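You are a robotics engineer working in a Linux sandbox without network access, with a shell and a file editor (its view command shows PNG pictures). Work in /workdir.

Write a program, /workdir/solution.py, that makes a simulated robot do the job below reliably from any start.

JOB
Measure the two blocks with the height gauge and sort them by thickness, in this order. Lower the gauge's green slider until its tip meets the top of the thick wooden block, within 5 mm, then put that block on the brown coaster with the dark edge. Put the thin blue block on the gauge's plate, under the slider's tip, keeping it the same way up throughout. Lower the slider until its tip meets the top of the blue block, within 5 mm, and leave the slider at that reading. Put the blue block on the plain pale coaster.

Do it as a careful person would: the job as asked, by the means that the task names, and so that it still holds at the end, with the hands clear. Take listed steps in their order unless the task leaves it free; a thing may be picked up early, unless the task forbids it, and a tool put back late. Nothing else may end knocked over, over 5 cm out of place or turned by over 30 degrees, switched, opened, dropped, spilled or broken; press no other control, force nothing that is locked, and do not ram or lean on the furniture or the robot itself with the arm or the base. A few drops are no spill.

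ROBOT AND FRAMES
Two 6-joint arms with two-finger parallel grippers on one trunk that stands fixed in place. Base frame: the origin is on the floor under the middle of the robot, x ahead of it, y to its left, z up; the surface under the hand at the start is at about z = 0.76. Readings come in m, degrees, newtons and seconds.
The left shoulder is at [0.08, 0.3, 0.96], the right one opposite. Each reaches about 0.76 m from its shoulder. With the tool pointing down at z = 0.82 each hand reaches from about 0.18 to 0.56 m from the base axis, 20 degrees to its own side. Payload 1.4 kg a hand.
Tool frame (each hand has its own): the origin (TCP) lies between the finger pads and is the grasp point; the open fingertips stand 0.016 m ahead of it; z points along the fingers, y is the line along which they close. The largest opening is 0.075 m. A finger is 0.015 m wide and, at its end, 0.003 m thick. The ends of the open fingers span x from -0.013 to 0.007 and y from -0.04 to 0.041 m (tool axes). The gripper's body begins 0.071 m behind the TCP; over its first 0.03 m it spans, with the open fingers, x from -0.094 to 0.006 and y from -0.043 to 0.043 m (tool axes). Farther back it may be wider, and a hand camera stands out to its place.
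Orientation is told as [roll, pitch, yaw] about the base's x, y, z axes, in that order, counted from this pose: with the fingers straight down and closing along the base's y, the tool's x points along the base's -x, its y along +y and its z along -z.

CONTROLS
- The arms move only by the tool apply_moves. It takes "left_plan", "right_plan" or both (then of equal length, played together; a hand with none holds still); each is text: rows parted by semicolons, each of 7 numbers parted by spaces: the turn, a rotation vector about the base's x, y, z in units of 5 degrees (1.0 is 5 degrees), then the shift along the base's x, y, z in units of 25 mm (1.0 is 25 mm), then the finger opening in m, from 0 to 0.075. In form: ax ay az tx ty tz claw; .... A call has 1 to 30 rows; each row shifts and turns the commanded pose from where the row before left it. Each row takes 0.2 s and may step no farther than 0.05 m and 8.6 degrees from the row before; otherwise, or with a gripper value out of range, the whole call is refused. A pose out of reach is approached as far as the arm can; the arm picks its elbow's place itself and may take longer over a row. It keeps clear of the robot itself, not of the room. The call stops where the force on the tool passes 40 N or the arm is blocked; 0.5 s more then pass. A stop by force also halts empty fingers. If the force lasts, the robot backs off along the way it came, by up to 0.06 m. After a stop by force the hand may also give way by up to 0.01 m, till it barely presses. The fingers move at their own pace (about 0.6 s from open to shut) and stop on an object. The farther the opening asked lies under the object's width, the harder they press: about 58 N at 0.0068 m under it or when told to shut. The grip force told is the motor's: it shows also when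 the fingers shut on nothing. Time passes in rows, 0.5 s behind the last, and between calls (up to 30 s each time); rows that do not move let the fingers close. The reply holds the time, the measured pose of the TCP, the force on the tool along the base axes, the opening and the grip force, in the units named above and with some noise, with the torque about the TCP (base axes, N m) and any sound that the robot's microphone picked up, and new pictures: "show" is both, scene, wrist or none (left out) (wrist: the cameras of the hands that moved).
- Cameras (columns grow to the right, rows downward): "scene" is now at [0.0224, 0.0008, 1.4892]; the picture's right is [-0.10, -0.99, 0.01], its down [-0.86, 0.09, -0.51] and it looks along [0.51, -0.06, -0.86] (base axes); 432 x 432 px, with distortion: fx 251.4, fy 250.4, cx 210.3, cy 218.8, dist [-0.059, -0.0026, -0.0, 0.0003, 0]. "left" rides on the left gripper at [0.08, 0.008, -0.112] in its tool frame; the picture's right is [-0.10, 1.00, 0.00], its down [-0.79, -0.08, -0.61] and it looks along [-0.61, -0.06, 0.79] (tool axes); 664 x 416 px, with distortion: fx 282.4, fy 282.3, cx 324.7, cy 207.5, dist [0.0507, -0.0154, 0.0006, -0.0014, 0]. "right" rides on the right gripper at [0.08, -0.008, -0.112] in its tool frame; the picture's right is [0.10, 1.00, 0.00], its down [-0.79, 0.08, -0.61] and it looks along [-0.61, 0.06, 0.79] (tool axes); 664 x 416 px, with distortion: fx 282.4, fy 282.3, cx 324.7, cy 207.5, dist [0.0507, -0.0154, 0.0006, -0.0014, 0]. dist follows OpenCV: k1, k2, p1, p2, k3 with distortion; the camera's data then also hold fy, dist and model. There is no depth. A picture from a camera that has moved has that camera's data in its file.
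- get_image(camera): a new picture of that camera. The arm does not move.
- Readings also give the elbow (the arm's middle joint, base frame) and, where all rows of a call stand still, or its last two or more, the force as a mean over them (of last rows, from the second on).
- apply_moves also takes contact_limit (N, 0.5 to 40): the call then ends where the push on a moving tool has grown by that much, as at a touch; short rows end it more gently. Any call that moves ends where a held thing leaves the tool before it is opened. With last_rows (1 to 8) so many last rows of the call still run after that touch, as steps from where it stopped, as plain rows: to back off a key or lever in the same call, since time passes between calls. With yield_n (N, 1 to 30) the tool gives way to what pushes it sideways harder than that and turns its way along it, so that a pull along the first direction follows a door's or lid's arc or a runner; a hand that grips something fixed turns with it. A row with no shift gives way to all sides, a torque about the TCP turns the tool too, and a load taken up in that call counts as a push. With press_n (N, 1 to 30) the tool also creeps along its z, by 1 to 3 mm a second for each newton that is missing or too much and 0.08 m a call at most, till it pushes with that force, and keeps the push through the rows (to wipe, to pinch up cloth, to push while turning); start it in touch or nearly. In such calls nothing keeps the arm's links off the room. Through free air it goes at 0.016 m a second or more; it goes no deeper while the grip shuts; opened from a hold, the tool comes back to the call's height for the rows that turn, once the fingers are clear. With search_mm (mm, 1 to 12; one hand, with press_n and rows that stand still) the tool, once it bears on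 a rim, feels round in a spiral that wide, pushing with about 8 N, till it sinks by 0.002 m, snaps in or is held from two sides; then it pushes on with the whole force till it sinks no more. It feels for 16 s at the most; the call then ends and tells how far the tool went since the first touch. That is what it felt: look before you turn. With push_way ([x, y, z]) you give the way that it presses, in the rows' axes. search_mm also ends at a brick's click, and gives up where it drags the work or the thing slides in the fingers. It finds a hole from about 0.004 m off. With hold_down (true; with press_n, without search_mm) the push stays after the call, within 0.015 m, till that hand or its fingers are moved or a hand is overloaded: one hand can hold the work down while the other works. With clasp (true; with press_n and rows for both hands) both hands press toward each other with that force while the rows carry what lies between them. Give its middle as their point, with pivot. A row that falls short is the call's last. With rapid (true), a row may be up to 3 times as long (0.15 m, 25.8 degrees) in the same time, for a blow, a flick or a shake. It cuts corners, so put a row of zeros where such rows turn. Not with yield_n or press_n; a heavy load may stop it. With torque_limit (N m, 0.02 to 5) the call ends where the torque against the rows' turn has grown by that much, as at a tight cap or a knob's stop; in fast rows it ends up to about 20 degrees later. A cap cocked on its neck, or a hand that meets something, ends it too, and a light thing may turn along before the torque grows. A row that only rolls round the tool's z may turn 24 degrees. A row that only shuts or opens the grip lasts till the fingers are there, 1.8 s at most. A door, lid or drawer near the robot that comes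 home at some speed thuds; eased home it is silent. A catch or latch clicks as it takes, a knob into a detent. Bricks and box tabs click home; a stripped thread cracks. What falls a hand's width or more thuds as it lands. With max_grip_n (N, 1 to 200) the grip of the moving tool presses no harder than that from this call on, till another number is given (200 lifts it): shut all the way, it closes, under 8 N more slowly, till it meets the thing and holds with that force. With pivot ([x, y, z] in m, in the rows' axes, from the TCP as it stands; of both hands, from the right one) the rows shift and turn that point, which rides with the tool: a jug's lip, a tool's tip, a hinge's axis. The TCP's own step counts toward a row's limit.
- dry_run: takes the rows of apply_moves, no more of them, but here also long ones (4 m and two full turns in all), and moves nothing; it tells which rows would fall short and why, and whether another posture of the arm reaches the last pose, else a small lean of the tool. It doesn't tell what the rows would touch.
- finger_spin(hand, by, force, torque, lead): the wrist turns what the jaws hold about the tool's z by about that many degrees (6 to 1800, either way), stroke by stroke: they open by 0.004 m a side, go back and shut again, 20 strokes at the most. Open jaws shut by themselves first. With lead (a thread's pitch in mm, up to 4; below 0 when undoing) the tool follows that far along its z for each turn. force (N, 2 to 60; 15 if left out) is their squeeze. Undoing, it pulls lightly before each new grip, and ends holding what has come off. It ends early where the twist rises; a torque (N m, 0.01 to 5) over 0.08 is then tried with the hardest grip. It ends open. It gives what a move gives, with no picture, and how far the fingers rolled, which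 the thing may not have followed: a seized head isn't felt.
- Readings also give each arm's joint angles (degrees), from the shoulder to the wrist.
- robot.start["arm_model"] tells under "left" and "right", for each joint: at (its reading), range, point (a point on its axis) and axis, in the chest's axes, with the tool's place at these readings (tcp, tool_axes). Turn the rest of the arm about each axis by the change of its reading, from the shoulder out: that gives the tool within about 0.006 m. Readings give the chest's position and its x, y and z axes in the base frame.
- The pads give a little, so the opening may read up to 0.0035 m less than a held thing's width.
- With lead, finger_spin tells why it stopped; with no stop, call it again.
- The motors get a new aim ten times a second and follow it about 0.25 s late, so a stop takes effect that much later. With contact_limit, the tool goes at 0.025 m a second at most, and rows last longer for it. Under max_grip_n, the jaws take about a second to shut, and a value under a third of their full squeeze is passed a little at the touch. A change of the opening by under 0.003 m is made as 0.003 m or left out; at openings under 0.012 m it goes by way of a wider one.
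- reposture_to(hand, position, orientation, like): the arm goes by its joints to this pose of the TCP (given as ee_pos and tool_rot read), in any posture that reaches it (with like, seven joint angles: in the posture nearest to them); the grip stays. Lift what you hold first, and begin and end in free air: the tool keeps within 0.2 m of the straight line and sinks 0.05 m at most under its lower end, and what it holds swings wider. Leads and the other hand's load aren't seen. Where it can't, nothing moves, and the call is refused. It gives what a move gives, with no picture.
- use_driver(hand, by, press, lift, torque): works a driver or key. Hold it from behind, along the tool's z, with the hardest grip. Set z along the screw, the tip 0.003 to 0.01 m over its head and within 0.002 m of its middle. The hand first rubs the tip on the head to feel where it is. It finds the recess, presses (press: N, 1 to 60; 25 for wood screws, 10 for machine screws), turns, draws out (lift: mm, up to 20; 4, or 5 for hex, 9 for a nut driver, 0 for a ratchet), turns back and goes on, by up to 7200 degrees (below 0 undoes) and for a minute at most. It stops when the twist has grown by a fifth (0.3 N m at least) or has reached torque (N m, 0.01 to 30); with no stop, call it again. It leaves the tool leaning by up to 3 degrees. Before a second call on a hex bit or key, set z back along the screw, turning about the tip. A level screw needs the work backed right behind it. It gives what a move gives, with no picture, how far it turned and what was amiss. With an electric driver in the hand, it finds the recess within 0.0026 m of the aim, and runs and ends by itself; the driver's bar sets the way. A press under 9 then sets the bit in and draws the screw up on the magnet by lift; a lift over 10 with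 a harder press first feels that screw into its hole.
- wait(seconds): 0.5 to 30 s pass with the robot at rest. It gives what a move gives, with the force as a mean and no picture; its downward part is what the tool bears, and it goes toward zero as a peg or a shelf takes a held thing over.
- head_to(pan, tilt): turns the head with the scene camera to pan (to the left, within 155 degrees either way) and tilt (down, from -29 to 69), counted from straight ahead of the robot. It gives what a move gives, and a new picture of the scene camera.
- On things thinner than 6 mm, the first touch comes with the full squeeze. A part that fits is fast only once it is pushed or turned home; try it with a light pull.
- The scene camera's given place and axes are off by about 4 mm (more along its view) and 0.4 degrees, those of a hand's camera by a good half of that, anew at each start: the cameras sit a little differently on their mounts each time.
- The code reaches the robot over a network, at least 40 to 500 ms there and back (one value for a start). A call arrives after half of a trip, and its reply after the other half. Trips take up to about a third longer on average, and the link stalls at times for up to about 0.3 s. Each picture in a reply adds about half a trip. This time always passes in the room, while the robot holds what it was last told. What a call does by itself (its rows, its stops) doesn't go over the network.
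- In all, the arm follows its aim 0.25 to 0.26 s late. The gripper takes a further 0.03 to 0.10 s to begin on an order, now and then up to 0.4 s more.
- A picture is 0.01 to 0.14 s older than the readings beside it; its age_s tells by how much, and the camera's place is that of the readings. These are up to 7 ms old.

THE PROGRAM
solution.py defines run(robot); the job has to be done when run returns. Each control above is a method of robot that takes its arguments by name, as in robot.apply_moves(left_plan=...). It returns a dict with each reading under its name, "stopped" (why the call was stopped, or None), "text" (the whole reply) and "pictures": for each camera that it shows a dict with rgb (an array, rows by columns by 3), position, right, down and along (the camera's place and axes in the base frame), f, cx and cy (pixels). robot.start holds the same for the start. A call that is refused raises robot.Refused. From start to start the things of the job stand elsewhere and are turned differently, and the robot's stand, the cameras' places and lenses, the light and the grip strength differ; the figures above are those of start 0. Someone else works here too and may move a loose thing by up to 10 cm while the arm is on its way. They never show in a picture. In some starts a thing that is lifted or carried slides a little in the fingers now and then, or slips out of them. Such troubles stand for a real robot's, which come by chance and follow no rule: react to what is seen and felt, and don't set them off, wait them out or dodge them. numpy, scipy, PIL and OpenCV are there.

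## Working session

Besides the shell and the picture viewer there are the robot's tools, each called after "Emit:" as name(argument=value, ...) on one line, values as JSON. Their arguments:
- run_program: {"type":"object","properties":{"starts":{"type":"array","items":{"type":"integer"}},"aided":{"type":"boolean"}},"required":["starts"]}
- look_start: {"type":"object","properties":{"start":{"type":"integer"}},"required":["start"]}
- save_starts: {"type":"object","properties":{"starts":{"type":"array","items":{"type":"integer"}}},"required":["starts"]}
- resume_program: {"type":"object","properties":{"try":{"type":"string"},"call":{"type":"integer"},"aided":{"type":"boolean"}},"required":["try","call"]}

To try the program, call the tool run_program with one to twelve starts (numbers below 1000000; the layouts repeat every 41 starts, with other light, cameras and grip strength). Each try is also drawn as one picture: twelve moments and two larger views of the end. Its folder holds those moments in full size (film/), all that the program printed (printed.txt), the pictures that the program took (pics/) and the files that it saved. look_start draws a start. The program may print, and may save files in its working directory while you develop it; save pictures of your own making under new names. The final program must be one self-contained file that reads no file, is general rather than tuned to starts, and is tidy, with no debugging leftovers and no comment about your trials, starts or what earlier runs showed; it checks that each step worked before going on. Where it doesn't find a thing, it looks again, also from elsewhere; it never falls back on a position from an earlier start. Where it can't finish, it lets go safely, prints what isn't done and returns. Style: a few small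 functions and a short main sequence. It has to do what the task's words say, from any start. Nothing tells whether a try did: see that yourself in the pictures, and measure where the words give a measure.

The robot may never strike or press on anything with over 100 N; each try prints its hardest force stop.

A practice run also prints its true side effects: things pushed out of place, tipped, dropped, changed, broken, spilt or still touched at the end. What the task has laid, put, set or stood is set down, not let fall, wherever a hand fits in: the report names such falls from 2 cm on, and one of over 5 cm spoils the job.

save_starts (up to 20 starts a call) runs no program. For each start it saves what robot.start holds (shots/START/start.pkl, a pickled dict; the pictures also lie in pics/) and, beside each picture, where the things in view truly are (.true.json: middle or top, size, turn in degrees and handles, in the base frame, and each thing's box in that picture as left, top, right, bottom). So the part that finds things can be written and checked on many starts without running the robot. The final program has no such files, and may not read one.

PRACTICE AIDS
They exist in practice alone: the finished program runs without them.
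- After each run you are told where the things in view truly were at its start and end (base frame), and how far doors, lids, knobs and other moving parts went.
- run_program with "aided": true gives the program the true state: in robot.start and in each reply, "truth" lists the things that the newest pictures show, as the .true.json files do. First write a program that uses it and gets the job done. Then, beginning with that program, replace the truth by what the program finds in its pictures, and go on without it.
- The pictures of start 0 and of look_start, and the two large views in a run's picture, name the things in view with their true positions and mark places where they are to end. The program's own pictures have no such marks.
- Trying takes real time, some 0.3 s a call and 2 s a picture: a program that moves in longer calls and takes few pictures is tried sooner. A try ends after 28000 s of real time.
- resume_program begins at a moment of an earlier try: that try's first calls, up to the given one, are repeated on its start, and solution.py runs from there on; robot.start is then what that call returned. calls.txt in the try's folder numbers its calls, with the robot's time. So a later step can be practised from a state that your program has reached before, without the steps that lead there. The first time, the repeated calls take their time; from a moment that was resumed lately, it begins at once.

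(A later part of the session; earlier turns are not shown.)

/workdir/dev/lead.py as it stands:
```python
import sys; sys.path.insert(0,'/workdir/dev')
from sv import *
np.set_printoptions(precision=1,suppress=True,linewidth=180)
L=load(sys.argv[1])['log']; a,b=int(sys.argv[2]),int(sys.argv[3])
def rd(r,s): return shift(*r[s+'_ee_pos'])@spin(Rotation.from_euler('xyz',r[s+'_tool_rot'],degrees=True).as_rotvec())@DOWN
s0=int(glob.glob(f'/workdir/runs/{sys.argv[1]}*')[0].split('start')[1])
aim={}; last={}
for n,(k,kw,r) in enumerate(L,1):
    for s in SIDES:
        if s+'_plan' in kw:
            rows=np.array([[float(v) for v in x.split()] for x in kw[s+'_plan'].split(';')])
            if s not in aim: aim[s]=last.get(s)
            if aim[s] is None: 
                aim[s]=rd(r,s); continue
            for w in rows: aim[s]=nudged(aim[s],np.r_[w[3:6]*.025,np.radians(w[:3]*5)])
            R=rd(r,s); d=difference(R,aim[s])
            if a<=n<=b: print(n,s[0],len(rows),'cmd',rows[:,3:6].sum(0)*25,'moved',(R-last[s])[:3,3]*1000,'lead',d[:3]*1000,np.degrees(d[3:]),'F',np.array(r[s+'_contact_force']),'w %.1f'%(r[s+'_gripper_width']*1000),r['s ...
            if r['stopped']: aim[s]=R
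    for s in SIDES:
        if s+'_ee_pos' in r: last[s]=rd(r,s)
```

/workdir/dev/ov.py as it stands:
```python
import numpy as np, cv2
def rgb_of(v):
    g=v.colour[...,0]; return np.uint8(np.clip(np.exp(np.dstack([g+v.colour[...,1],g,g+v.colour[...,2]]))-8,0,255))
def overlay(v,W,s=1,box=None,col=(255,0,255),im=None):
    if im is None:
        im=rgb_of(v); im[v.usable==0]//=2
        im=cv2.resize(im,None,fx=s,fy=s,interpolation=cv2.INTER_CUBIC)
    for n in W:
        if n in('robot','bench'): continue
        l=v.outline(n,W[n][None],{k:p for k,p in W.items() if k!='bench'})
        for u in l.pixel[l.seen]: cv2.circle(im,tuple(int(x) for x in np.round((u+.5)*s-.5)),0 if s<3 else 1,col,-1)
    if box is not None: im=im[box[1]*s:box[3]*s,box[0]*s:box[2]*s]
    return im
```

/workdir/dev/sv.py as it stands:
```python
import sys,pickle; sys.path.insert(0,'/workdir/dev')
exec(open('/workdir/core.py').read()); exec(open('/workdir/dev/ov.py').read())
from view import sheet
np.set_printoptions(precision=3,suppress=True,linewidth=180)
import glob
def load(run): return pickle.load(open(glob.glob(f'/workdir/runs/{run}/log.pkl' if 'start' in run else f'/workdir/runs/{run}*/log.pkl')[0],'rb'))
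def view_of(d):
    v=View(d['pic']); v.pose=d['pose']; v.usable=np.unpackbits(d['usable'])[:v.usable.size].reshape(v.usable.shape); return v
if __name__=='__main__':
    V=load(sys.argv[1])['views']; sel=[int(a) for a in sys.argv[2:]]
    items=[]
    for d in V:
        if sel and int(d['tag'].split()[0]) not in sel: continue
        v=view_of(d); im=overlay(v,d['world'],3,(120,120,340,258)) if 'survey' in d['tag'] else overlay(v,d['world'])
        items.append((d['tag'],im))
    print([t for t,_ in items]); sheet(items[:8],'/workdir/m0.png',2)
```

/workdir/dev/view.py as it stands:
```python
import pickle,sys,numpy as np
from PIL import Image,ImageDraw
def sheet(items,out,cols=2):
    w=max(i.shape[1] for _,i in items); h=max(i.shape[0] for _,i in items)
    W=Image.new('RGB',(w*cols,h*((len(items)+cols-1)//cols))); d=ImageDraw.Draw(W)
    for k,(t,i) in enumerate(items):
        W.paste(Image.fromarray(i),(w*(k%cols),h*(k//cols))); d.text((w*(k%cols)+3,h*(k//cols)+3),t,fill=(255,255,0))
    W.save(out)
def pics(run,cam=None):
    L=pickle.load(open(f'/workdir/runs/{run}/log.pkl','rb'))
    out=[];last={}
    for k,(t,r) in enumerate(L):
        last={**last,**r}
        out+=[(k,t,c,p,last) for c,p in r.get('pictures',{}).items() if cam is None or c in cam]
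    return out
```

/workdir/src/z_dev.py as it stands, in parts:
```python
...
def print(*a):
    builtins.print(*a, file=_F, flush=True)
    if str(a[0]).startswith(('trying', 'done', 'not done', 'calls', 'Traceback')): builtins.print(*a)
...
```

View /workdir/runs/009_start0/film.png

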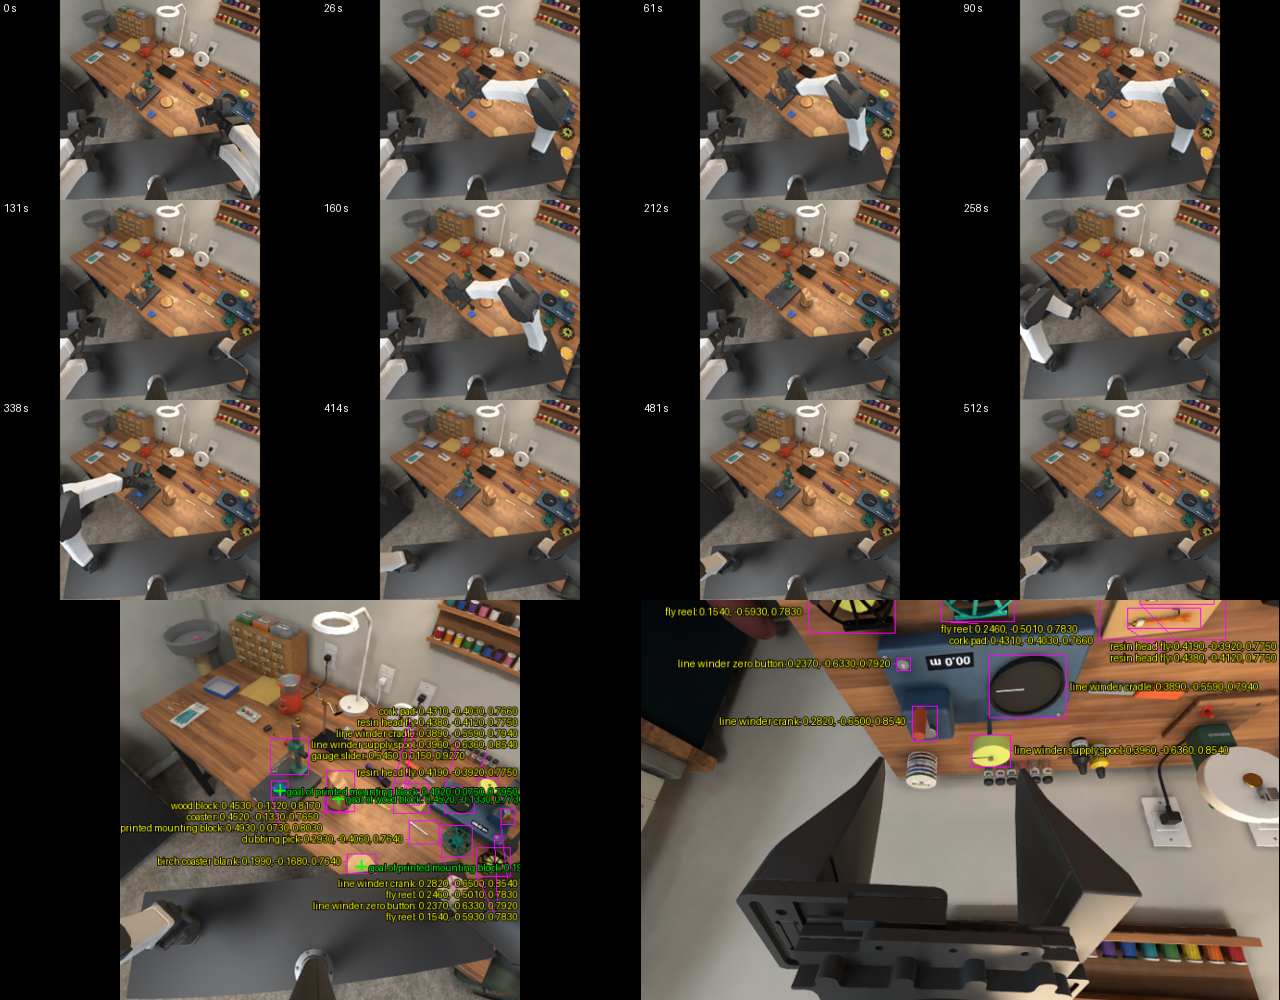

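```bash
cd /workdir; head -22 runs/009_start0/detail.txt | cut -c1-200; head -8 runs/009_start0/calls.txt | cut -c1-400; python - <<'E'
import pickle,numpy as np
L=pickle.load(open('runs/009_start0/log.pkl','rb'))['log']
for k,kw,r in L[:4]:
    print(k,{a:(b if not isinstance(b,str) else b[:420]) for a,b in kw.items()}); print({a:b for a,b in r.items() if a!='truth' and ('left' in a or 'right' not in a)})
E
```

```text
      TRUTH reading 108.5
    [2] travel left to [ 200.  500. 1020.] off [  38.2 -187.2 -150.5] [ 12.8  -3.3 -67.4]
    [4] travel right to [ 200. -500. 1020.] off [ 2.  -2.9  1.9] [-0.7 -0.3  0.1]
[5] t=9 survey ga(493 76 760 -46) wo(486 77 795 -135) bl(352 2 760 -55) br(435 -111 760 -45) pa(199 -168 760 -46) rd 107.0 | ga 0.70/0.77 sl 0.73/0.91 wo 0.74/0.98 bl 0.83/1.00 br 0.69/1.00 pa 0.78/0.
  plan slide right [ 0.5  0.7 -0.5] [ 95.  -45.   25.5] 0.3342981142726436
    [6] travel right to [414.2 -45.2 981.4] off [-3.6 -0.3 -1.2] [-0.6  0.9 -0.5]
  [7] look right ('gauge', 'slider', 'wood') -> True E [11.6 -1.5  4.5] [0.5 3.2 1. ] | ga 0.61/0.53 sl 0.56/0.46 wo 0.72/1.00 bl 0.00/0.00 br 0.00/0.00 pa 0.00/0.00
        ga(493 76 760 -46) wo(489 79 795 -136) bl(352 2 760 -55) br(435 -111 760 -45) pa(199 -168 760 -46) rd 108.2 
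    [9] travel right to [472.  -32.1 961.2] off [1.2 1.7 3.9] [ 0.6 -0.1  0.5]
  [10] look right ('slider',) -> True E [10.5  5.7  7. ] [-1.1  2.9 -1.6] | ga 0.57/0.57 sl 0.62/0.57 wo 0.75/0.71 bl 0.00/0.00 br 0.00/0.00 pa 0.00/0.00
        ga(493 76 760 -46) wo(489 79 795 -136) bl(352 2 760 -55) br(435 -111 760 -45) pa(199 -168 760 -46) rd 108.9 
    [12] go off [0.7 1.4 0.2] [-0.2 -0.2 -0. ]
    [13] go off [-1.  -1.  -0.4] [ 0.3  0.1 -0.3]
    [14] go off [ 0.7 -0.9  0.6] [ 0.3  0.1 -0.4]
      TRUTH reading 108.0
  [15] took slider right width 19.2 off [ 0.  -0.   0.1] [ 0.1  0.1 -0.4]
      TRUTH reading 99.0
      TRUTH reading 95.0
   [35] press_down TROUBLE stopped in row 2 (right hand): the force on the tool passed its limit at 40 N (the readings are from after the stop); the commanded pose is now the measured one
   [35] move_slider TROUBLE stopped in row 2 (right hand): the force on the tool passed its limit at 40 N (the readings are from after the stop); the commanded pose is now the measured one
trying again: stopped in row 2 (right hand): the force on the tool passed its limit at 40 N (the readings are from after the stop); the commanded pose is now the measured one
    [36] travel left to [ 200.  500. 1020.] off [  37.8 -186.  -150.6] [ 12.9  -3.  -67.1]
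1 0.9 s apply_moves
2 2.0 s apply_moves
3 3.0 s apply_moves
4 7.3 s apply_moves
5 8.6 s head_to
6 18.5 s apply_moves
7 19.5 s apply_moves
8 22.5 s apply_moves
apply_moves {'left_plan': '0.0000 0.0000 0.0000 0.0000 0.0000 0.8693 0.0750;0.0000 0.0000 0.0000 0.0000 0.0000 0.8693 0.0750;0.0000 0.0000 0.0000 0.0000 0.0000 0.8693 0.0750;0.0000 0.0000 0.0000 0.0000 0.0000 0.8693 0.0750;0.0000 0.0000 0.0000 0.0000 0.0000 0.8693 0.0750;0.0000 0.0000 0.0000 0.0000 0.0000 0.8693 0.0750'}
{'stopped': None, 't': 0.9, 'left_ee_pos': [0.2385, 0.3128, 0.8695], 'left_tool_rot': [12.7, -36.8, -19.6], 'left_contact_force': [0.4, -0.9, -1.0], 'left_wrist_torque': [0.0, 0.03, -0.01], 'left_gripper_width': 0.075, 'left_grip_force': 0.0, 'left_joint angles': [0.4, -51.8, 0.0, 164.5, 28.6, 90.8, -15.3], 'left_elbow': [-0.127, 0.3011, 1.123], 'left hand out of reach, approached as far as the arm can': "row 1 (row 1: the arm would meet the robot's body; short by 0.02 m and 0.0 degrees)", "left joints allow a turn about the tool's z of": [60.0, 0.0], 'chest position': [0.0004, 0.0049, 0.9601], 'chest axes': [[1.0, 0.0, -0.0006], [0.0, 1.0, -0.0056], [0.0006, 0.0056, 1.0]], 'head pan, tilt': [-6.0, 59.4]}
apply_moves {'left_plan': '-0.0328 0.0274 0.2288 0.4809 0.1984 0.2684 0.0750;-0.0669 0.0534 0.4577 0.9373 0.3995 0.5339 0.0750;-0.0685 0.0513 0.4577 0.8739 0.4019 0.5254 0.0750;-0.0700 0.0492 0.4577 0.7769 0.4027 0.5115 0.0750;-0.0714 0.0471 0.4577 0.6524 0.4019 0.4924 0.0750;-0.1098 0.0666 0.6865 0.7035 0.5978 0.6926 0.0750;-0.1127 0.0616 0.6865 0.3493 0.5871 0.6257 0.0750;-0.1543 0.0741 0.9154 -0.0560 0.7569 0.7134 0.0750;-0.1585 0.0646 0.91'}
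{'stopped': None, 't': 2.0, 'left_ee_pos': [0.2382, 0.3128, 0.8695], 'left_tool_rot': [12.6, -36.7, -19.6], 'left_contact_force': [0.8, -0.1, -1.4], 'left_wrist_torque': [0.06, 0.01, 0.03], 'left_gripper_width': 0.075, 'left_grip_force': 0.0, 'left_joint angles': [0.4, -51.8, 0.0, 164.5, 28.7, 90.8, -15.3], 'left_elbow': [-0.127, 0.3011, 1.123], 'left hand out of reach, approached as far as the arm can': "row 1 (row 1: the arm would meet the robot's body; short by 0.014 m and 1.0 degrees)", "left joints allow a turn about the tool's z of": [60.0, 0.0], 'chest position': [0.0004, 0.0049, 0.9601], 'chest axes': [[1.0, 0.0, -0.0006], [0.0, 1.0, -0.0057], [0.0006, 0.0057, 1.0]], 'head pan, tilt': [-6.0, 59.4]}
apply_moves {'right_plan': '0.0000 0.0000 0.0000 0.0000 0.0000 0.8473 0.0750;0.0000 0.0000 0.0000 0.0000 0.0000 0.8473 0.0750;0.0000 0.0000 0.0000 0.0000 0.0000 0.8473 0.0750;0.0000 0.0000 0.0000 0.0000 0.0000 0.8473 0.0750;0.0000 0.0000 0.0000 0.0000 0.0000 0.8473 0.0750;0.0000 0.0000 0.0000 0.0000 0.0000 0.8473 0.0750'}
{'stopped': None, 't': 3.0, 'left_ee_pos': [0.2382, 0.3128, 0.8697], 'left_tool_rot': [12.6, -36.7, -19.6], 'left_contact_force': [0.2, -0.2, -1.1], 'left_wrist_torque': [0.01, -0.06, 0.06], 'left_gripper_width': 0.075, 'left_grip_force': 0.0, 'left_joint angles': [0.4, -51.8, 0.0, 164.5, 28.7, 90.8, -15.3], 'left_elbow': [-0.127, 0.3011, 1.123], 'chest position': [0.0004, 0.0049, 0.9601], 'chest axes': [[1.0, 0.0, -0.0006], [0.0, 1.0, -0.0056], [0.0006, 0.0056, 1.0]], 'head pan, tilt': [-6.0, 59.4]}
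apply_moves {'right_plan': '0.0660 0.0590 -0.4612 0.8417 -0.2157 0.2705 0.0750;0.0678 0.0570 -0.4612 0.8028 -0.2343 0.2618 0.0750;0.1048 0.0816 -0.6919 1.0674 -0.4131 0.3603 0.0750;0.0719 0.0517 -0.4612 0.5855 -0.3296 0.2110 0.0750;0.1484 0.0969 -0.9225 0.8013 -0.8047 0.3452 0.0750;0.1539 0.0877 -0.9225 0.2906 -0.9726 0.2645 0.0750;0.1188 0.0596 -0.6919 -0.0750 -0.7895 0.1799 0.0750;0.1624 0.0709 -0.9225 -0.3747 -1.0362 0.2749 0.0750;0.1244 0.0'}
{'stopped': None, 't': 7.3, 'left_ee_pos': [0.2377, 0.3128, 0.8695], 'left_tool_rot': [12.6, -36.6, -19.6], 'left_contact_force': [0.2, -0.6, -0.6], 'left_wrist_torque': [0.04, 0.02, 0.03], 'left_gripper_width': 0.075, 'left_grip_force': 0.0, 'left_joint angles': [0.4, -51.8, 0.0, 164.5, 28.9, 90.8, -15.3], 'left_elbow': [-0.1281, 0.3007, 1.1229], 'chest position': [0.0004, 0.0049, 0.9601], 'chest axes': [[1.0, 0.0, -0.0005], [0.0, 1.0, -0.0057], [0.0005, 0.0057, 1.0]], 'head pan, tilt': [-6.0, 59.4]}
```

```bash
cd /workdir; sed -i "s#glob.glob(f'/workdir/runs/{sys.argv\[1\]}\*')#glob.glob(f'/workdir/runs/{sys.argv[1]}')#; s#R=rd(r,s); d=difference#R=rd(r,s)\n            if any('out of reach' in q for q in r): aim[s]=R\n            d=difference#" dev/lead.py; python dev/lead.py 009_start0 14 35 | cut -c1-170;  python dev/lead.py 009_start0 78 110 | cut -c1-170; python - <<'E'
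import pickle,glob
for f in sorted(glob.glob('/workdir/runs/00[89]*/log.pkl')):
    L=pickle.load(open(f,'rb'))['log']; keys=set()
    for n,(k,kw,r) in enumerate(L,1):
        keys|=set(r)
        for a,b in r.items():
            if 'reach' in a: print(f[14:25],n,a[:5],b)
print(keys)
E
```

```text
14 r 2 cmd [ 7.8  2.1 -3.7] moved [ 8.6  1.2 -3. ] lead [ 3.2  3.1 -1.3] [ 0.1 -0.5  0.2] F [-6.2 -4.5  0.6] w 45.0 
15 r 1 cmd [0. 0. 0.] moved [-0.7  0.9 -0.5] lead [ 3.9  2.2 -0.8] [ 0.3 -0.4  0.3] F [-2.9 -2.9 -0.5] w 19.2 
16 r 3 cmd [  0.    0.  -13.9] moved [ 0.4 -0.5 -9.3] lead [ 3.5  2.7 -5.4] [ 0.1 -0.5  0.4] F [ 0.4 -0.5  1.8] w 19.2 
17 r 2 cmd [ 0.  0. -5.] moved [ 0.3  0.3 -4. ] lead [ 3.2  2.4 -6.4] [ 0.1 -0.5  0.5] F [-2.4  1.   2.7] w 19.2 
18 r 2 cmd [-0.3 -0.3 -5. ] moved [-0.1  0.  -0.3] lead [  3.    2.1 -11.1] [-0.  -0.2  0.7] F [-1.2  0.5  3.7] w 19.2 
19 r 2 cmd [-0.2 -0.3 -5. ] moved [-0.2  0.1 -0.4] lead [  3.    1.7 -15.7] [-0.   0.4  0.9] F [-1.3  1.5  4.9] w 19.2 
20 r 2 cmd [ 0.  -0.4 -5. ] moved [ 0.   0.  -0.4] lead [  3.    1.3 -20.3] [-0.   1.1  1. ] F [-5.6 -1.3  6.9] w 19.2 
21 r 2 cmd [ 0.  -0.4 -5. ] moved [-0.1  0.3 -0.4] lead [  3.1   0.6 -24.9] [0.1 1.8 1.2] F [-9.9 -2.7 10. ] w 19.2 
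22 r 2 cmd [ 0.1 -0.7 -5. ] moved [ 0.2 -0.1 -0.4] lead [  3.   -0.  -29.5] [0.3 2.6 1.3] F [-9.8 -2.1 10.3] w 19.2 
23 r 2 cmd [-0.1 -0.6 -5. ] moved [ 0.   0.1 -0.3] lead [  2.9  -0.7 -34.2] [0.4 3.4 1.5] F [-9.8 -4.   7.1] w 19.2 
24 r 2 cmd [-0.1 -0.7 -5. ] moved [ 0.1  0.  -0.2] lead [  2.7  -1.4 -39. ] [0.5 4.1 1.7] F [-15.1  -6.2  12.7] w 19.2 
25 r 2 cmd [-0.2 -0.7 -5. ] moved [ 0.1 -0.2 -0.5] lead [  2.4  -1.9 -43.5] [0.5 4.7 1.9] F [-19.5  -8.7  13.2] w 19.2 
26 r 2 cmd [-0.3 -0.5 -5. ] moved [ 0.   0.1 -0.3] lead [  2.1  -2.5 -48.2] [0.5 5.2 2. ] F [-15.1  -4.2  12.5] w 19.2 
27 r 2 cmd [-0.3 -0.6 -5. ] moved [ 0.1  0.  -0.4] lead [  1.7  -3.1 -52.8] [0.4 5.8 2.2] F [-17.   -3.9  14.8] w 19.2 
28 r 2 cmd [-0.4 -0.6 -5. ] moved [ 0.2  0.  -0.4] lead [  1.1  -3.7 -57.4] [0.4 6.3 2.2] F [-21.   -6.7  16.5] w 19.2 
29 r 2 cmd [-0.6 -0.6 -5. ] moved [ 0.   0.3 -0.5] lead [  0.5  -4.6 -61.9] [0.2 6.8 2.2] F [-18.3  -4.8  17.6] w 19.2 
30 r 2 cmd [-0.6 -0.9 -5. ] moved [ 0.1  0.1 -0.4] lead [ -0.2  -5.6 -66.5] [0.1 7.3 2.2] F [-21.4  -6.   20.6] w 19.2 
31 r 2 cmd [-0.7 -1.  -5. ] moved [-0.1 -0.2 -0.6] lead [ -0.8  -6.4 -70.9] [0.1 7.8 2.3] F [-26.3 -10.7  20.7] w 19.2 
32 r 2 cmd [-0.6 -0.8 -5. ] moved [ 0.2  0.  -0.2] lead [ -1.6  -7.2 -75.7] [0.1 8.4 2.3] F [-26.4  -8.5  22.4] w 19.2 
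33 r 2 cmd [-0.8 -0.8 -5. ] moved [ 0.2  0.  -0.2] lead [ -2.6  -8.  -80.5] [0.1 8.9 2.3] F [-28.9 -10.5  22.6] w 19.2 
34 r 2 cmd [-1.  -0.8 -5. ] moved [ 0.  -0.2 -1. ] lead [ -3.6  -8.6 -84.5] [0.1 9.4 2.3] F [-25.9  -8.7  22.2] w 19.2 
35 r 2 cmd [-1.  -0.6 -5. ] moved [ 0.5 -0.7  6.7] lead [ -5.1  -8.5 -96.2] [ 0.6 10.5  2.9] F [-0.5  0.   2.4] w 19.2 stopped in row 2 (right hand): the force on the too
78 r 1 cmd [0. 0. 0.] moved [0. 0. 0.] lead [-2.5 -0.8  3.4] [-1.2 -0.2 -0.9] F [-1.2 -1.5  1.7] w 44.6 
79 r 1 cmd [ 2.5  0.8 -3.4] moved [ 1.1 -0.8 -0.7] lead [-1.1  0.8  0.7] [-0.2 -0.  -0.2] F [-2.  -1.4  3.4] w 44.6 
80 r 8 cmd [-36.1  35.9   0.7] moved [-14.8  17.7   2.6] lead [-22.4  19.   -1.2] [1.4 2.2 2.6] F [ 6.4 -1.2  5. ] w 44.6 
81 r 5 cmd [-21.3  18.2  -1.9] moved [-34.3  33.1  -0.1] lead [-9.4  4.1 -3. ] [0.2 1.9 1. ] F [-1.3 -0.1  3.2] w 44.6 
82 r 3 cmd [ 13.  -14.9  -1.8] moved [-0.6  0.4  0.1] lead [  4.2 -11.3  -4.9] [-2.3  0.3 -2. ] F [-1.9  0.7  4.6] w 44.6 
83 r 3 cmd [ 13.6 -15.3  -1.9] moved [ 15.9 -15.1  -1.3] lead [  1.9 -11.5  -5.5] [-3.3 -0.1 -2.3] F [-3.7 -2.3  0.9] w 44.6 
84 r 2 cmd [-1.9 11.5  5.5] moved [-0.1  0.8  0.9] lead [ 0.1 -0.8 -0.9] [-0.6  0.1 -0.4] F [1.9 3.1 4.9] w 44.6 
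85 r 3 cmd [-2.2 -1.  20.5] moved [-2.4 -1.2  2.3] lead [ 0.3 -0.6 17.3] [-0.8 -0.8 -1. ] F [-0.6 -1.1 -2.5] w 44.6 
86 r 3 cmd [ 0.2  0.2 18.2] moved [-4.7 -5.   3.3] lead [ 5.2  4.6 32.2] [ 1.4 -3.  -1.1] F [-3.8 -4.3 -5.5] w 44.6 
87 r 3 cmd [ 4.9  5.2 14.9] moved [2.1 0.  6.8] lead [ 8.   9.7 40.3] [ 3.3 -4.2 -0.7] F [ 3.8  2.2 -3. ] w 44.6 
88 r 2 cmd [2.8 5.2 8.1] moved [ 4.   6.8 11.1] lead [ 6.8  8.1 37.3] [ 3.2 -3.7 -0.6] F [ 3.3  4.2 -3.2] w 44.6 
89 r 1 cmd [-1.2 -1.6 -3. ] moved [-0.9 -0.7 -1.5] lead [ 6.5  7.2 35.8] [ 2.9 -3.6 -0.8] F [ 3.3  3.3 -2.2] w 44.6 
90 r 19 cmd [ -23.  -213.2  -26.5] moved [ -27.  -209.7  -17.6] lead [10.5  3.7 26.9] [ 1.5 -3.7 -1.3] F [ 1.3  0.5 -2.2] w 44.6 
91 r 2 cmd [ 4.  -3.5 -8.9] moved [ 4.7 -3.9 -2.2] lead [ 9.8  4.  20.2] [ 1.1 -2.9 -1.2] F [-1.6 -0.4 -0.4] w 44.6 
92 r 1 cmd [-0.7  0.4 -6.7] moved [-0.8  0.6 -6.6] lead [ 9.9  3.8 20.1] [ 0.7 -2.7 -1.1] F [-0.3  0.1  1. ] w 44.6 
93 r 1 cmd [0. 0. 0.] moved [ 0.   0.  -0.1] lead [ 9.9  3.8 20.2] [ 0.7 -2.7 -1.1] F [-0.9  0.2 -1.8] w 44.6 
94 r 2 cmd [-6.5 -7.  -1.2] moved [ -9.2  -7.4 -10.1] lead [12.5  4.2 29.1] [ 1.7 -4.2 -0.6] F [ 3.5  3.4 -4.1] w 44.6 
95 r 2 cmd [2.7 0.4 8.9] moved [ 4.3 -0.2 10.3] lead [10.9  4.8 27.7] [ 1.4 -4.  -0.7] F [ 3.7  3.3 -3.5] w 44.6 
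96 r 1 cmd [-1.6  0.6 -1.4] moved [-1.6  0.5 -1. ] lead [10.9  5.  27.4] [ 1.1 -3.9 -0.8] F [ 3.9  2.  -1.8] w 44.6 
97 r 2 cmd [ 0.  0. -5.] moved [1.1 0.6 0. ] lead [ 9.8  4.4 22.4] [ 0.8 -3.4 -0.9] F [ 0.7  0.1 -0.6] w 44.6 
98 r 2 cmd [-1.1 -0.6 -5. ] moved [-0.7 -0.7 -3.1] lead [ 9.4  4.5 20.5] [ 0.6 -3.  -1.1] F [-0.4 -0.1 -0.2] w 44.6 
99 r 2 cmd [-0.4  0.1 -5. ] moved [-1.1 -0.1 -5.8] lead [10.1  4.7 21.3] [ 0.7 -3.2 -1.1] F [ 0.3 -0.6 -0.6] w 44.6 
100 r 2 cmd [ 0.7  0.2 -5. ] moved [ 1.6  0.5 -3.4] lead [ 9.2  4.4 19.7] [ 0.8 -3.1 -1.1] F [0.5 0.2 0.9] w 44.6 
101 r 2 cmd [-0.9 -0.3 -5. ] moved [-0.8 -0.7 -5.6] lead [ 9.1  4.8 20.3] [ 0.9 -3.1 -1.2] F [0.7 0.8 1.1] w 44.6 
102 r 2 cmd [-0.1  0.4 -5. ] moved [-0.1  0.8 -4.6] lead [ 9.1  4.4 19.9] [ 1.  -3.2 -1.2] F [1.1 0.6 0. ] w 44.6 
103 r 2 cmd [ 0.  -0.4 -5. ] moved [ 1.3  0.5 -2. ] lead [ 7.8  3.5 16.9] [ 0.8 -2.6 -1.2] F [-0.2 -1.8  1.3] w 44.6 
104 r 2 cmd [-1.3 -0.9 -5. ] moved [ 1.4  0.8 -0.2] lead [ 5.1  1.8 12.1] [ 0.2 -1.4 -1.1] F [-0.7 -0.8  3.8] w 44.6 
105 r 2 cmd [-2.7 -1.7 -5. ] moved [ 0.3 -0.7 -0.1] lead [2.1 0.8 7.2] [-0.4 -0.3 -1. ] F [-4.1 -1.9  3. ] w 44.6 
106 r 2 cmd [-3. -1. -5.] moved [ 0.3  0.1 -0.4] lead [-1.2 -0.3  2.6] [-1.   0.7 -0.9] F [-7.2 -3.4  6.3] w 44.6 
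107 r 2 cmd [-3.3 -1.1 -5. ] moved [ 0.8  0.9 -0.4] lead [-5.3 -2.3 -2. ] [-1.6  1.8 -0.9] F [-4.2 -1.9  3.2] w 44.6 
108 r 2 cmd [-4.1 -2.  -5. ] moved [-0.1  0.8 -0.3] lead [-9.3 -5.1 -6.7] [-2.2  2.8 -0.9] F [-1.3 -0.6  6.7] w 44.6 
109 r 2 cmd [9.3 5.1 6.7] moved [ 2.8  0.1 -0.5] lead [-2.8 -0.1  0.5] [-0.4  0.9 -0.2] F [-1.4 -0.6  6.7] w 44.6 
110 r 1 cmd [0. 0. 0.] moved [-2.2  0.9 -5.3] lead [-0.6 -1.   5.8] [-0.4  0.2 -0.7] F [0.  0.3 2.8] w 74.7 
009_start0/ 1 left  row 1 (row 1: the arm would meet the robot's body; short by 0.02 m and 0.0 degrees)
009_start0/ 2 left  row 1 (row 1: the arm would meet the robot's body; short by 0.014 m and 1.0 degrees)
009_start0/ 3 right row 1 (row 1: the arm would meet the robot's body; short by 0.021 m and 0.0 degrees)
009_start0/ 36 left  row 1 (row 1: the arm would meet the robot's body; short by 0.013 m and 1.0 degrees)
009_start0/ 67 left  row 1 (row 1: the arm would meet the robot's body; short by 0.015 m and 1.0 degrees)
009_start0/ 112 left  row 1 (row 1: the arm would meet the robot's body; short by 0.014 m and 1.0 degrees)
009_start0/ 115 left  row 1 (row 1: the arm would meet the robot's body; short by 0.014 m and 1.0 degrees)
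{"left joints allow a turn about the tool's z of", 'right_ee_pos', 'left_tool_rot', 'left_wrist_torque', 'chest position', 'left_gripper_width', 'right_gripper_width', 'stopped', "right joints allow a turn about the tool's z of", 'left_ee_pos', 'left_joint angles', 'right_elbow', 'left_grip_force', 'right_grip_force', 'head pan, tilt', 't', 'right_tool_rot', 'right_mean force', 'left_elbow', 'truth', 'right_joint angles', 'right_wrist_torque', 'right_contact_force', 'left_mean force', 'left_contact_force', 'chest axes'}
```

```bash
cd /workdir; for s in 0 1 2 3 4 5 9; do echo == $s; grep -e '-> False' runs/009_start$s/detail.txt | head -3 | cut -c1-200; done; grep -B12 -A12 'held thing left' runs/009_start3/detail.txt | head -40 | cut -c1-180; cat > dev/sf.py <<'E'
import sys; sys.path.insert(0,'/workdir/dev')
from sv import *
items=[]
for a in sys.argv[1:]:
    run,n=a.split(':'); d=[d for d in load(run)['views'] if d['tag'].split()[0]==n][0]; v=view_of(d)
    im=overlay(v,d['world'],3,(120,120,340,258)) if 'survey' in d['tag'] else overlay(v,d['world'],2)
    if 'survey' not in d['tag']: im=cv2.resize(cv2.dilate(np.uint8((im==(255,0,255)).all(2)),np.ones((2,2)))[...,None]*np.uint8([255,0,255])|im,(664,416),interpolation=cv2.INTER_AREA)
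    items.append((a+' '+d['tag'],im))
sheet(items,'/workdir/m0.png',2)
E
```

```text
== 0
  [170] look left ('slider',) -> False E [ 18.4   9.6 -14.5] [ 6.9  5.2 -1.4] | ga 0.16/0.46 sl 0.27/0.87 wo 0.31/0.71 bl 0.23/0.87 br 0.08/0.16 pa 0.00/0.00
  [178] look left ('slider',) -> False E [ 14.6   4.4 -12.1] [ 5.4  5.5 -1.5] | ga 0.17/0.43 sl 0.22/0.78 wo 0.29/0.73 bl 0.25/0.90 br 0.03/0.17 pa 0.00/0.00
  [186] look left ('slider',) -> False E [20.6 -1.4 -9. ] [ 5.5  3.8 -1. ] | ga 0.22/0.47 sl 0.28/0.85 wo 0.17/0.74 bl 0.29/1.00 br 0.06/0.14 pa 0.00/0.00
== 1
  [52] look right ('brown',) -> False E [-13.1   7.6   1.2] [ 0.9 -2.4  2.5] | ga 0.49/0.36 sl 0.34/0.12 wo 0.57/0.60 bl 0.60/0.50 br 0.27/0.27 pa 0.00/0.00
  [90] look right ('brown',) -> False E [-13.1   8.2  -1.2] [ 1.3 -2.4  2.4] | ga 0.46/0.33 sl 0.41/0.22 wo 0.53/0.43 bl 0.48/0.27 br 0.05/0.04 pa 0.00/0.00
  [124] look right ('brown',) -> False E [-14.    6.2  -1.4] [ 0.9 -2.1  2.1] | ga 0.45/0.32 sl 0.43/0.22 wo 0.58/0.45 bl 0.50/0.23 br 0.02/0.04 pa 0.00/0.00
== 2
  [46] look right ('brown',) -> False E [-0.7 -1.  -1.7] [1.1 0.4 3. ] | ga 0.46/0.42 sl 0.00/0.00 wo 0.62/0.50 bl 0.64/1.00 br 0.25/0.17 pa 0.00/0.00
  [83] look right ('brown',) -> False E [ 0.4  0.1 -2.2] [1.2 0.2 3.1] | ga 0.44/0.37 sl 0.00/0.00 wo 0.66/0.43 bl 0.53/0.77 br 0.04/0.05 pa 0.00/0.00
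  [114] look right ('brown',) -> False E [-0.8  0.8 -1.9] [ 0.8 -0.   2.5] | ga 0.41/0.30 sl 0.63/0.55 wo 0.35/0.50 bl 0.60/0.70 br 0.26/0.23 pa 0.00/0.00
== 3
  [49] look right ('brown',) -> False E [-15.4   6.2 -10. ] [ 1.2 -5.  -1.7] | ga 0.48/0.40 sl 0.00/0.00 wo 0.60/0.45 bl 0.47/0.27 br 0.21/0.19 pa 0.00/0.00
  [83] look right ('brown',) -> False E [-14.5  10.3 -10. ] [ 1.5 -5.1 -1.4] | ga 0.42/0.32 sl 0.00/0.00 wo 0.47/0.43 bl 0.02/0.03 br 0.02/0.05 pa 0.00/0.00
  [116] look right ('brown',) -> False E [-15.3   9.1 -13.7] [ 1.2 -5.  -2. ] | ga 0.40/0.29 sl 0.09/0.02 wo 0.46/0.33 bl 0.00/0.00 br 0.00/0.01 pa 0.00/0.00
== 4
  [121] look left ('gauge', 'slider', 'blue') -> False E [-8.6 -9.7 -3.3] [-2.1 -1.2  1.4] | ga 0.63/0.58 sl 0.76/0.93 wo 0.56/1.00 bl 0.24/0.47 br 0.54/0.46 pa 0.65/0.33
  [144] look left ('gauge', 'slider', 'blue') -> False E [ -9.4 -10.5  -2.4] [-2.2 -0.8  1.5] | ga 0.61/0.54 sl 0.76/0.93 wo 0.55/1.00 bl 0.22/0.47 br 0.55/0.45 pa 0.70/0.40
  [148] look left ('gauge', 'slider', 'blue') -> False E [-8.7 -7.1 -3.3] [-2.3 -1.   1.4] | ga 0.65/0.62 sl 0.75/0.91 wo 0.54/1.00 bl 0.32/0.63 br 0.59/0.46 pa 0.62/0.31
== 5
  [107] look left ('slider',) -> False E [ -9.  -15.6 -13.6] [ 0.3  1.4 -1.9] | ga 0.36/0.32 sl 0.40/0.66 wo 0.51/0.60 bl 0.24/0.43 br 0.66/0.38 pa 0.00/0.00
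== 9
  [27] look right ('gauge', 'slider', 'wood') -> False E [-0.5  5.8  1.3] [ 0.7 -0.4  1.2] | ga 0.58/0.44 sl 0.39/0.84 wo 0.57/0.85 bl 0.00/0.00 br 0.00/0.00 pa 0.00/0.00
  [73] look right ('brown',) -> False E [-0.6  4.3  3.7] [-0.3  0.4  0.9] | ga 0.46/0.40 sl 0.00/0.00 wo 0.75/0.50 bl 0.00/0.00 br 0.09/0.08 pa 0.00/0.00
  [108] look right ('brown',) -> False E [-1.2  5.8  0.2] [-0.2  0.1  0.3] | ga 0.43/0.30 sl 0.26/0.09 wo 0.56/0.43 bl 0.00/0.00 br 0.00/0.04 pa 0.00/0.00
    [213] go off [ 1.8 -0.6 -0.2] [-0.5 -0.2 -0.5]
      TRUTH wood (0.533, 0.038, 0.795, 70.0, 90) -> (0.533, 0.043, 0.795, 133.0, 90)
    [216] go off [1.3 1.8 1.6] [ 0.2 -0.5  0. ]
      TRUTH wood (0.533, 0.043, 0.795, 133.0, 90) -> (0.521, 0.053, 0.794, 129.0, 91)
  [217] took wood right width 44.7 off [0.3 3.1 0.5] [0.3 0.  0.4]
      TRUTH reading 95.3
      TRUTH wood (0.521, 0.053, 0.794, 129.0, 91) -> (0.516, 0.05, 0.795, 77.0, 92)
      TRUTH wood (0.516, 0.05, 0.795, 77.0, 92) -> (0.512, 0.047, 0.797, 62.0, 94)
      TRUTH wood (0.512, 0.047, 0.797, 62.0, 94) -> (0.52, 0.051, 0.812, 95.0, 92)
    [221] go off [-0.2 -0.6 -1.2] [-0.6  0.7 -0.2]
  [221] lifted width 44.7 lead [11.4  9.1 33.4] [ 3.  -4.8  1. ]
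      TRUTH wood (0.52, 0.051, 0.812, 95.0, 92) -> (0.517, 0.04, 0.795, -177.0, 90)
   [222] travel TROUBLE stopped in row 4 (right hand): the held thing left the tool; the commanded pose is now the measured one
   [222] deliver TROUBLE stopped in row 4 (right hand): the held thing left the tool; the commanded pose is now the measured one
trying again: stopped in row 4 (right hand): the held thing left the tool; the commanded pose is now the measured one
    [225] travel right to [ 200. -500. 1020.] off [-1.6 -0.1 -0.5] [ 0.4 -0.1  0.6]
[226] t=417 survey ga(600 41 760 -44) wo(524 40 795 -118) bl(432 -35 760 -55) br(525 -126 760 -43) pa(343 -163 760 -46) rd 93.8 | ga 0.66/0.79 sl 0.72/0.90 wo 0.68/1.00 bl 0.83/1.0
  plan carry wood right tilt 60 [ 0. -0. 73.] None 0.19958526874528495
    [228] travel right to [497.5  -9.3 900.5] off [-3.3 -4.6  1.5] [ 0.2  0.4 -0.9]
  [229] look right ('wood',) -> True E [-9.4 10.1 -6. ] [ 1.9 -5.4 -4.3] | ga 0.41/0.41 sl 0.53/0.66 wo 0.82/0.80 bl 0.00/0.00 br 0.00/0.00 pa 0.00/0.00
        ga(600 41 760 -44) wo(529 35 795 -127) bl(432 -35 760 -55) br(525 -126 760 -43) pa(343 -163 760 -46) rd 93.9 
    [230] go off [-1.1  0.4  2.3] [ 0.2 -0.5  0.4]
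    [232] go off [1.5 1.8 1.2] [0.3 0.1 0.1]
    [235] go off [ 0.2  0.3 -0.3] [-0.2  0.2 -0.4]
      TRUTH wood (0.517, 0.04, 0.795, -177.0, 90) -> (0.528, 0.035, 0.795, -36.0, 90)
  [236] took wood right width 45.0 off [0.5 1.4 0.1] [-0.4 -0.1 -0.2]
      TRUTH wood (0.528, 0.035, 0.795, -36.0, 90) -> (0.522, 0.032, 0.795, 0.0, 91)
```

```bash
cd /workdir; python dev/sf.py 009_start0:170 009_start1:52 009_start2:46 009_start3:49 009_start4:121 009_start5:107 009_start9:27 009_start9:73; grep 'TRUTH wood\|took wood\|lifted\|delivered\|plan carry\|TROUBLE stopped' runs/009_start3/detail.txt | awk '/TRUTH/{split($0,a,"->"); printf "%s", a[2]; next}{print "\n" $0}' | cut -c1-420 | head -62
```

```text
  plan carry wood right tilt 60 [23.  0. 73.] None 0.598262772739238

  [38] took wood right width 44.7 off [0.4 0.3 0.9] [ 0.  0. -0.]
 (0.567, 0.071, 0.795, -136.0, 1) (0.559, 0.08, 0.795, -136.0, 0) (0.553, 0.077, 0.795, -135.0, 2) (0.549, 0.075, 0.795, -135.0, 4) (0.553, 0.08, 0.812, -135.0, 2) (0.557, 0.083, 0.818, -135.0, 1)
  [46] lifted width 44.7 lead [11.8  7.  34.8] [ 3.2 -5.   0.6]
 (0.515, -0.129, 0.806, -149.0, 1) (0.519, -0.128, 0.794, -150.0, 0) (0.526, 0.046, 0.817, -137.0, 1) (0.527, 0.042, 0.816, -137.0, 1) (0.527, 0.042, 0.802, -137.0, 2) (0.528, 0.042, 0.797, -137.0, 1) (0.531, 0.044, 0.794, -137.0, 3) (0.532, 0.045, 0.795, -137.0, 0)
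  [64] delivered ga(603 42 760 -45) wo(538 33 795 -135) bl(431 -34 760 -55) br(525 -126 760 -44) pa(343 -163 760 -46) rd 98.1

  plan carry wood right tilt 60 [ 0.  0. 73.] None 0.2280952606594501

  [75] took wood right width 44.7 off [-0.3  0.7 -0.4] [-0.2  0.1  0.1]
 (0.527, 0.041, 0.795, -137.0, 2) (0.524, 0.037, 0.797, -138.0, 3) (0.53, 0.042, 0.811, -137.0, 1) (0.533, 0.045, 0.816, -137.0, 0)
  [80] lifted width 44.7 lead [14.5 10.1 36.3] [ 3.2 -5.4  0.4]
 (0.528, -0.122, 0.813, -148.0, 2) (0.527, -0.127, 0.793, -148.0, 1) (0.519, 0.041, 0.809, -133.0, 2) (0.521, 0.043, 0.813, -133.0, 2) (0.522, 0.046, 0.818, -133.0, 1) (0.525, 0.044, 0.798, -134.0, 0)
  [97] delivered ga(601 41 760 -44) wo(536 31 795 -134) bl(432 -34 760 -55) br(525 -127 760 -44) pa(343 -163 760 -46) rd 96.9

  plan carry wood right tilt 60 [ 0.  0. 73.] None 0.18101626839867155
 (0.524, 0.049, 0.795, -130.0, 2)
  [110] took wood right width 45.2 off [1.9 0.9 0.8] [ 0.2 -0.4 -0.5]
 (0.518, 0.045, 0.795, -129.0, 2)
  [113] lifted width 44.7 lead [ 6.7  5.8 17.9] [ 1.5 -2.6  0.4]
 (0.514, -0.127, 0.774, -150.0, 1) (0.519, -0.13, 0.77, -151.0, 2) (0.514, -0.038, 0.773, -164.0, 34) (0.493, 0.078, 0.796, -137.0, 46) (0.484, 0.057, 0.794, -143.0, 50) (0.502, 0.013, 0.792, -156.0, 52) (0.499, 0.018, 0.797, -153.0, 52) (0.494, 0.025, 0.797, -151.0, 52) (0.499, 0.028, 0.805, -151.0, 51) (0.504, 0.021, 0.805, -152.0, 51) (0.508, 0.024, 0.795, -151.0, 50) (0.511, 0.027, 0.795, -151.0, 50) (0.541, 0.05
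  plan carry wood right tilt 60 [ 0. -0. 73.] None 0.4282611504261629
 (0.54, 0.068, 0.795, 86.0, 90) (0.536, 0.073, 0.795, 142.0, 90)
  [149] took wood right width 45.0 off [ 1.5 -1.7  1.2] [-0.1 -0.2 -0. ]
 (0.532, 0.07, 0.795, 72.0, 91) (0.527, 0.067, 0.796, 54.0, 93) (0.534, 0.071, 0.813, 126.0, 90)
  [153] lifted width 45.0 lead [13.2  8.3 37.4] [ 3.4 -5.   0.5]
 (0.533, -0.135, 0.81, -169.0, 87) (0.53, -0.137, 0.794, 156.0, 89) (0.523, 0.035, 0.806, -161.0, 89) (0.526, 0.042, 0.813, -132.0, 88) (0.528, 0.041, 0.795, -116.0, 89)
  [170] delivered ga(602 42 760 -45) wo(537 34 795 -135) bl(432 -34 760 -54) br(525 -127 760 -44) pa(343 -163 760 -46) rd 97.6

  plan carry wood right tilt 60 [-0.  0. 73.] None 0.25749918355338897
 (0.521, 0.047, 0.795, 139.0, 90)
  [183] took wood right width 45.5 off [ 0.7 -0.2  0.4] [ 0.1 -0.1 -0.1]
 (0.515, 0.043, 0.795, 9.0, 91) (0.514, 0.043, 0.799, 21.0, 91) (0.52, 0.047, 0.816, -124.0, 89)
  [187] lifted width 45.0 lead [10.4  9.9 33.6] [ 3.  -4.6  1.1]
 (0.51, -0.127, 0.806, -153.0, 87) (0.514, -0.135, 0.791, -132.0, 88) (0.519, 0.032, 0.806, -123.0, 85) (0.516, 0.035, 0.805, -115.0, 86) (0.523, 0.04, 0.816, -110.0, 89) (0.525, 0.041, 0.797, -110.0, 89) (0.529, 0.044, 0.795, 161.0, 90)
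  [204] delivered ga(601 41 760 -44) wo(536 31 795 -149) bl(432 -34 760 -56) br(525 -126 760 -43) pa(343 -163 760 -46) rd 96.9
 (0.533, 0.027, 0.795, -131.0, 90)
  plan carry wood right tilt 60 [ 0.  0. 73.] None 0.18015390964210426
 (0.533, 0.038, 0.795, 70.0, 90) (0.533, 0.043, 0.795, 133.0, 90) (0.521, 0.053, 0.794, 129.0, 91)
  [217] took wood right width 44.7 off [0.3 3.1 0.5] [0.3 0.  0.4]
 (0.516, 0.05, 0.795, 77.0, 92) (0.512, 0.047, 0.797, 62.0, 94) (0.52, 0.051, 0.812, 95.0, 92)
  [221] lifted width 44.7 lead [11.4  9.1 33.4] [ 3.  -4.8  1. ]
 (0.517, 0.04, 0.795, -177.0, 90)
   [222] travel TROUBLE stopped in row 4 (right hand): the held thing left the tool; the commanded pose is now the measured one

   [222] deliver TROUBLE stopped in row 4 (right hand): the held thing left the tool; the commanded pose is now the measured one

  plan carry wood right tilt 60 [ 0. -0. 73.] None 0.19958526874528495
 (0.528, 0.035, 0.795, -36.0, 90)
  [236] took wood right width 45.0 off [0.5 1.4 0.1] [-0.4 -0.1 -0.2]
 (0.522, 0.032, 0.795, 0.0, 91) (0.528, 0.034, 0.815, -51.0, 90)
  [240] lifted width 45.0 lead [12.4  8.5 35. ] [ 3.  -5.   0.3]
 (0.525, -0.13, 0.813, -148.0, 87) (0.521, -0.129, 0.789, -97.0, 89) (0.519, 0.04, 0.808, -108.0, 89) (0.517, 0.044, 0.81, -81.0, 89) (0.522, 0.044, 0.817, -92.0, 89) (0.525, 0.041, 0.796, -27.0, 90) (0.528, 0.044, 0.795, 165.0, 90)
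  [257] delivered ga(600 41 760 -44) wo(535 31 795 -149) bl(432 -35 760 -55) br(525 -126 760 -43) pa(343 -163 760 -46) rd 96.5
 (0.531, 0.032, 0.795, -133.0, 90)
  plan carry wood right tilt 60 [ 0.  0. 73.] None 0.1838208200241477
 (0.531, 0.037, 0.795, 98.0, 90) (0.531, 0.042, 0.795, -161.0, 90) (0.53, 0.048, 0.795, 142.0, 90) (0.523, 0.052, 0.795, 77.0, 90)
  [273] took wood right width 45.0 off [-0.2  1.7 -0.1] [-0.   0.5  0.2]
 (0.518, 0.049, 0.795, 41.0, 92) (0.514, 0.046, 0.797, 36.0, 93) (0.52, 0.05, 0.81, 34.0, 91) (0.524, 0.052, 0.819, 108.0, 90) (0.52, 0.051, 0.815, 36.0, 91)
  [281] lifted width 45.0 lead [ 7.4  8.1 26.4] [ 2.3 -3.7  0.8]
```

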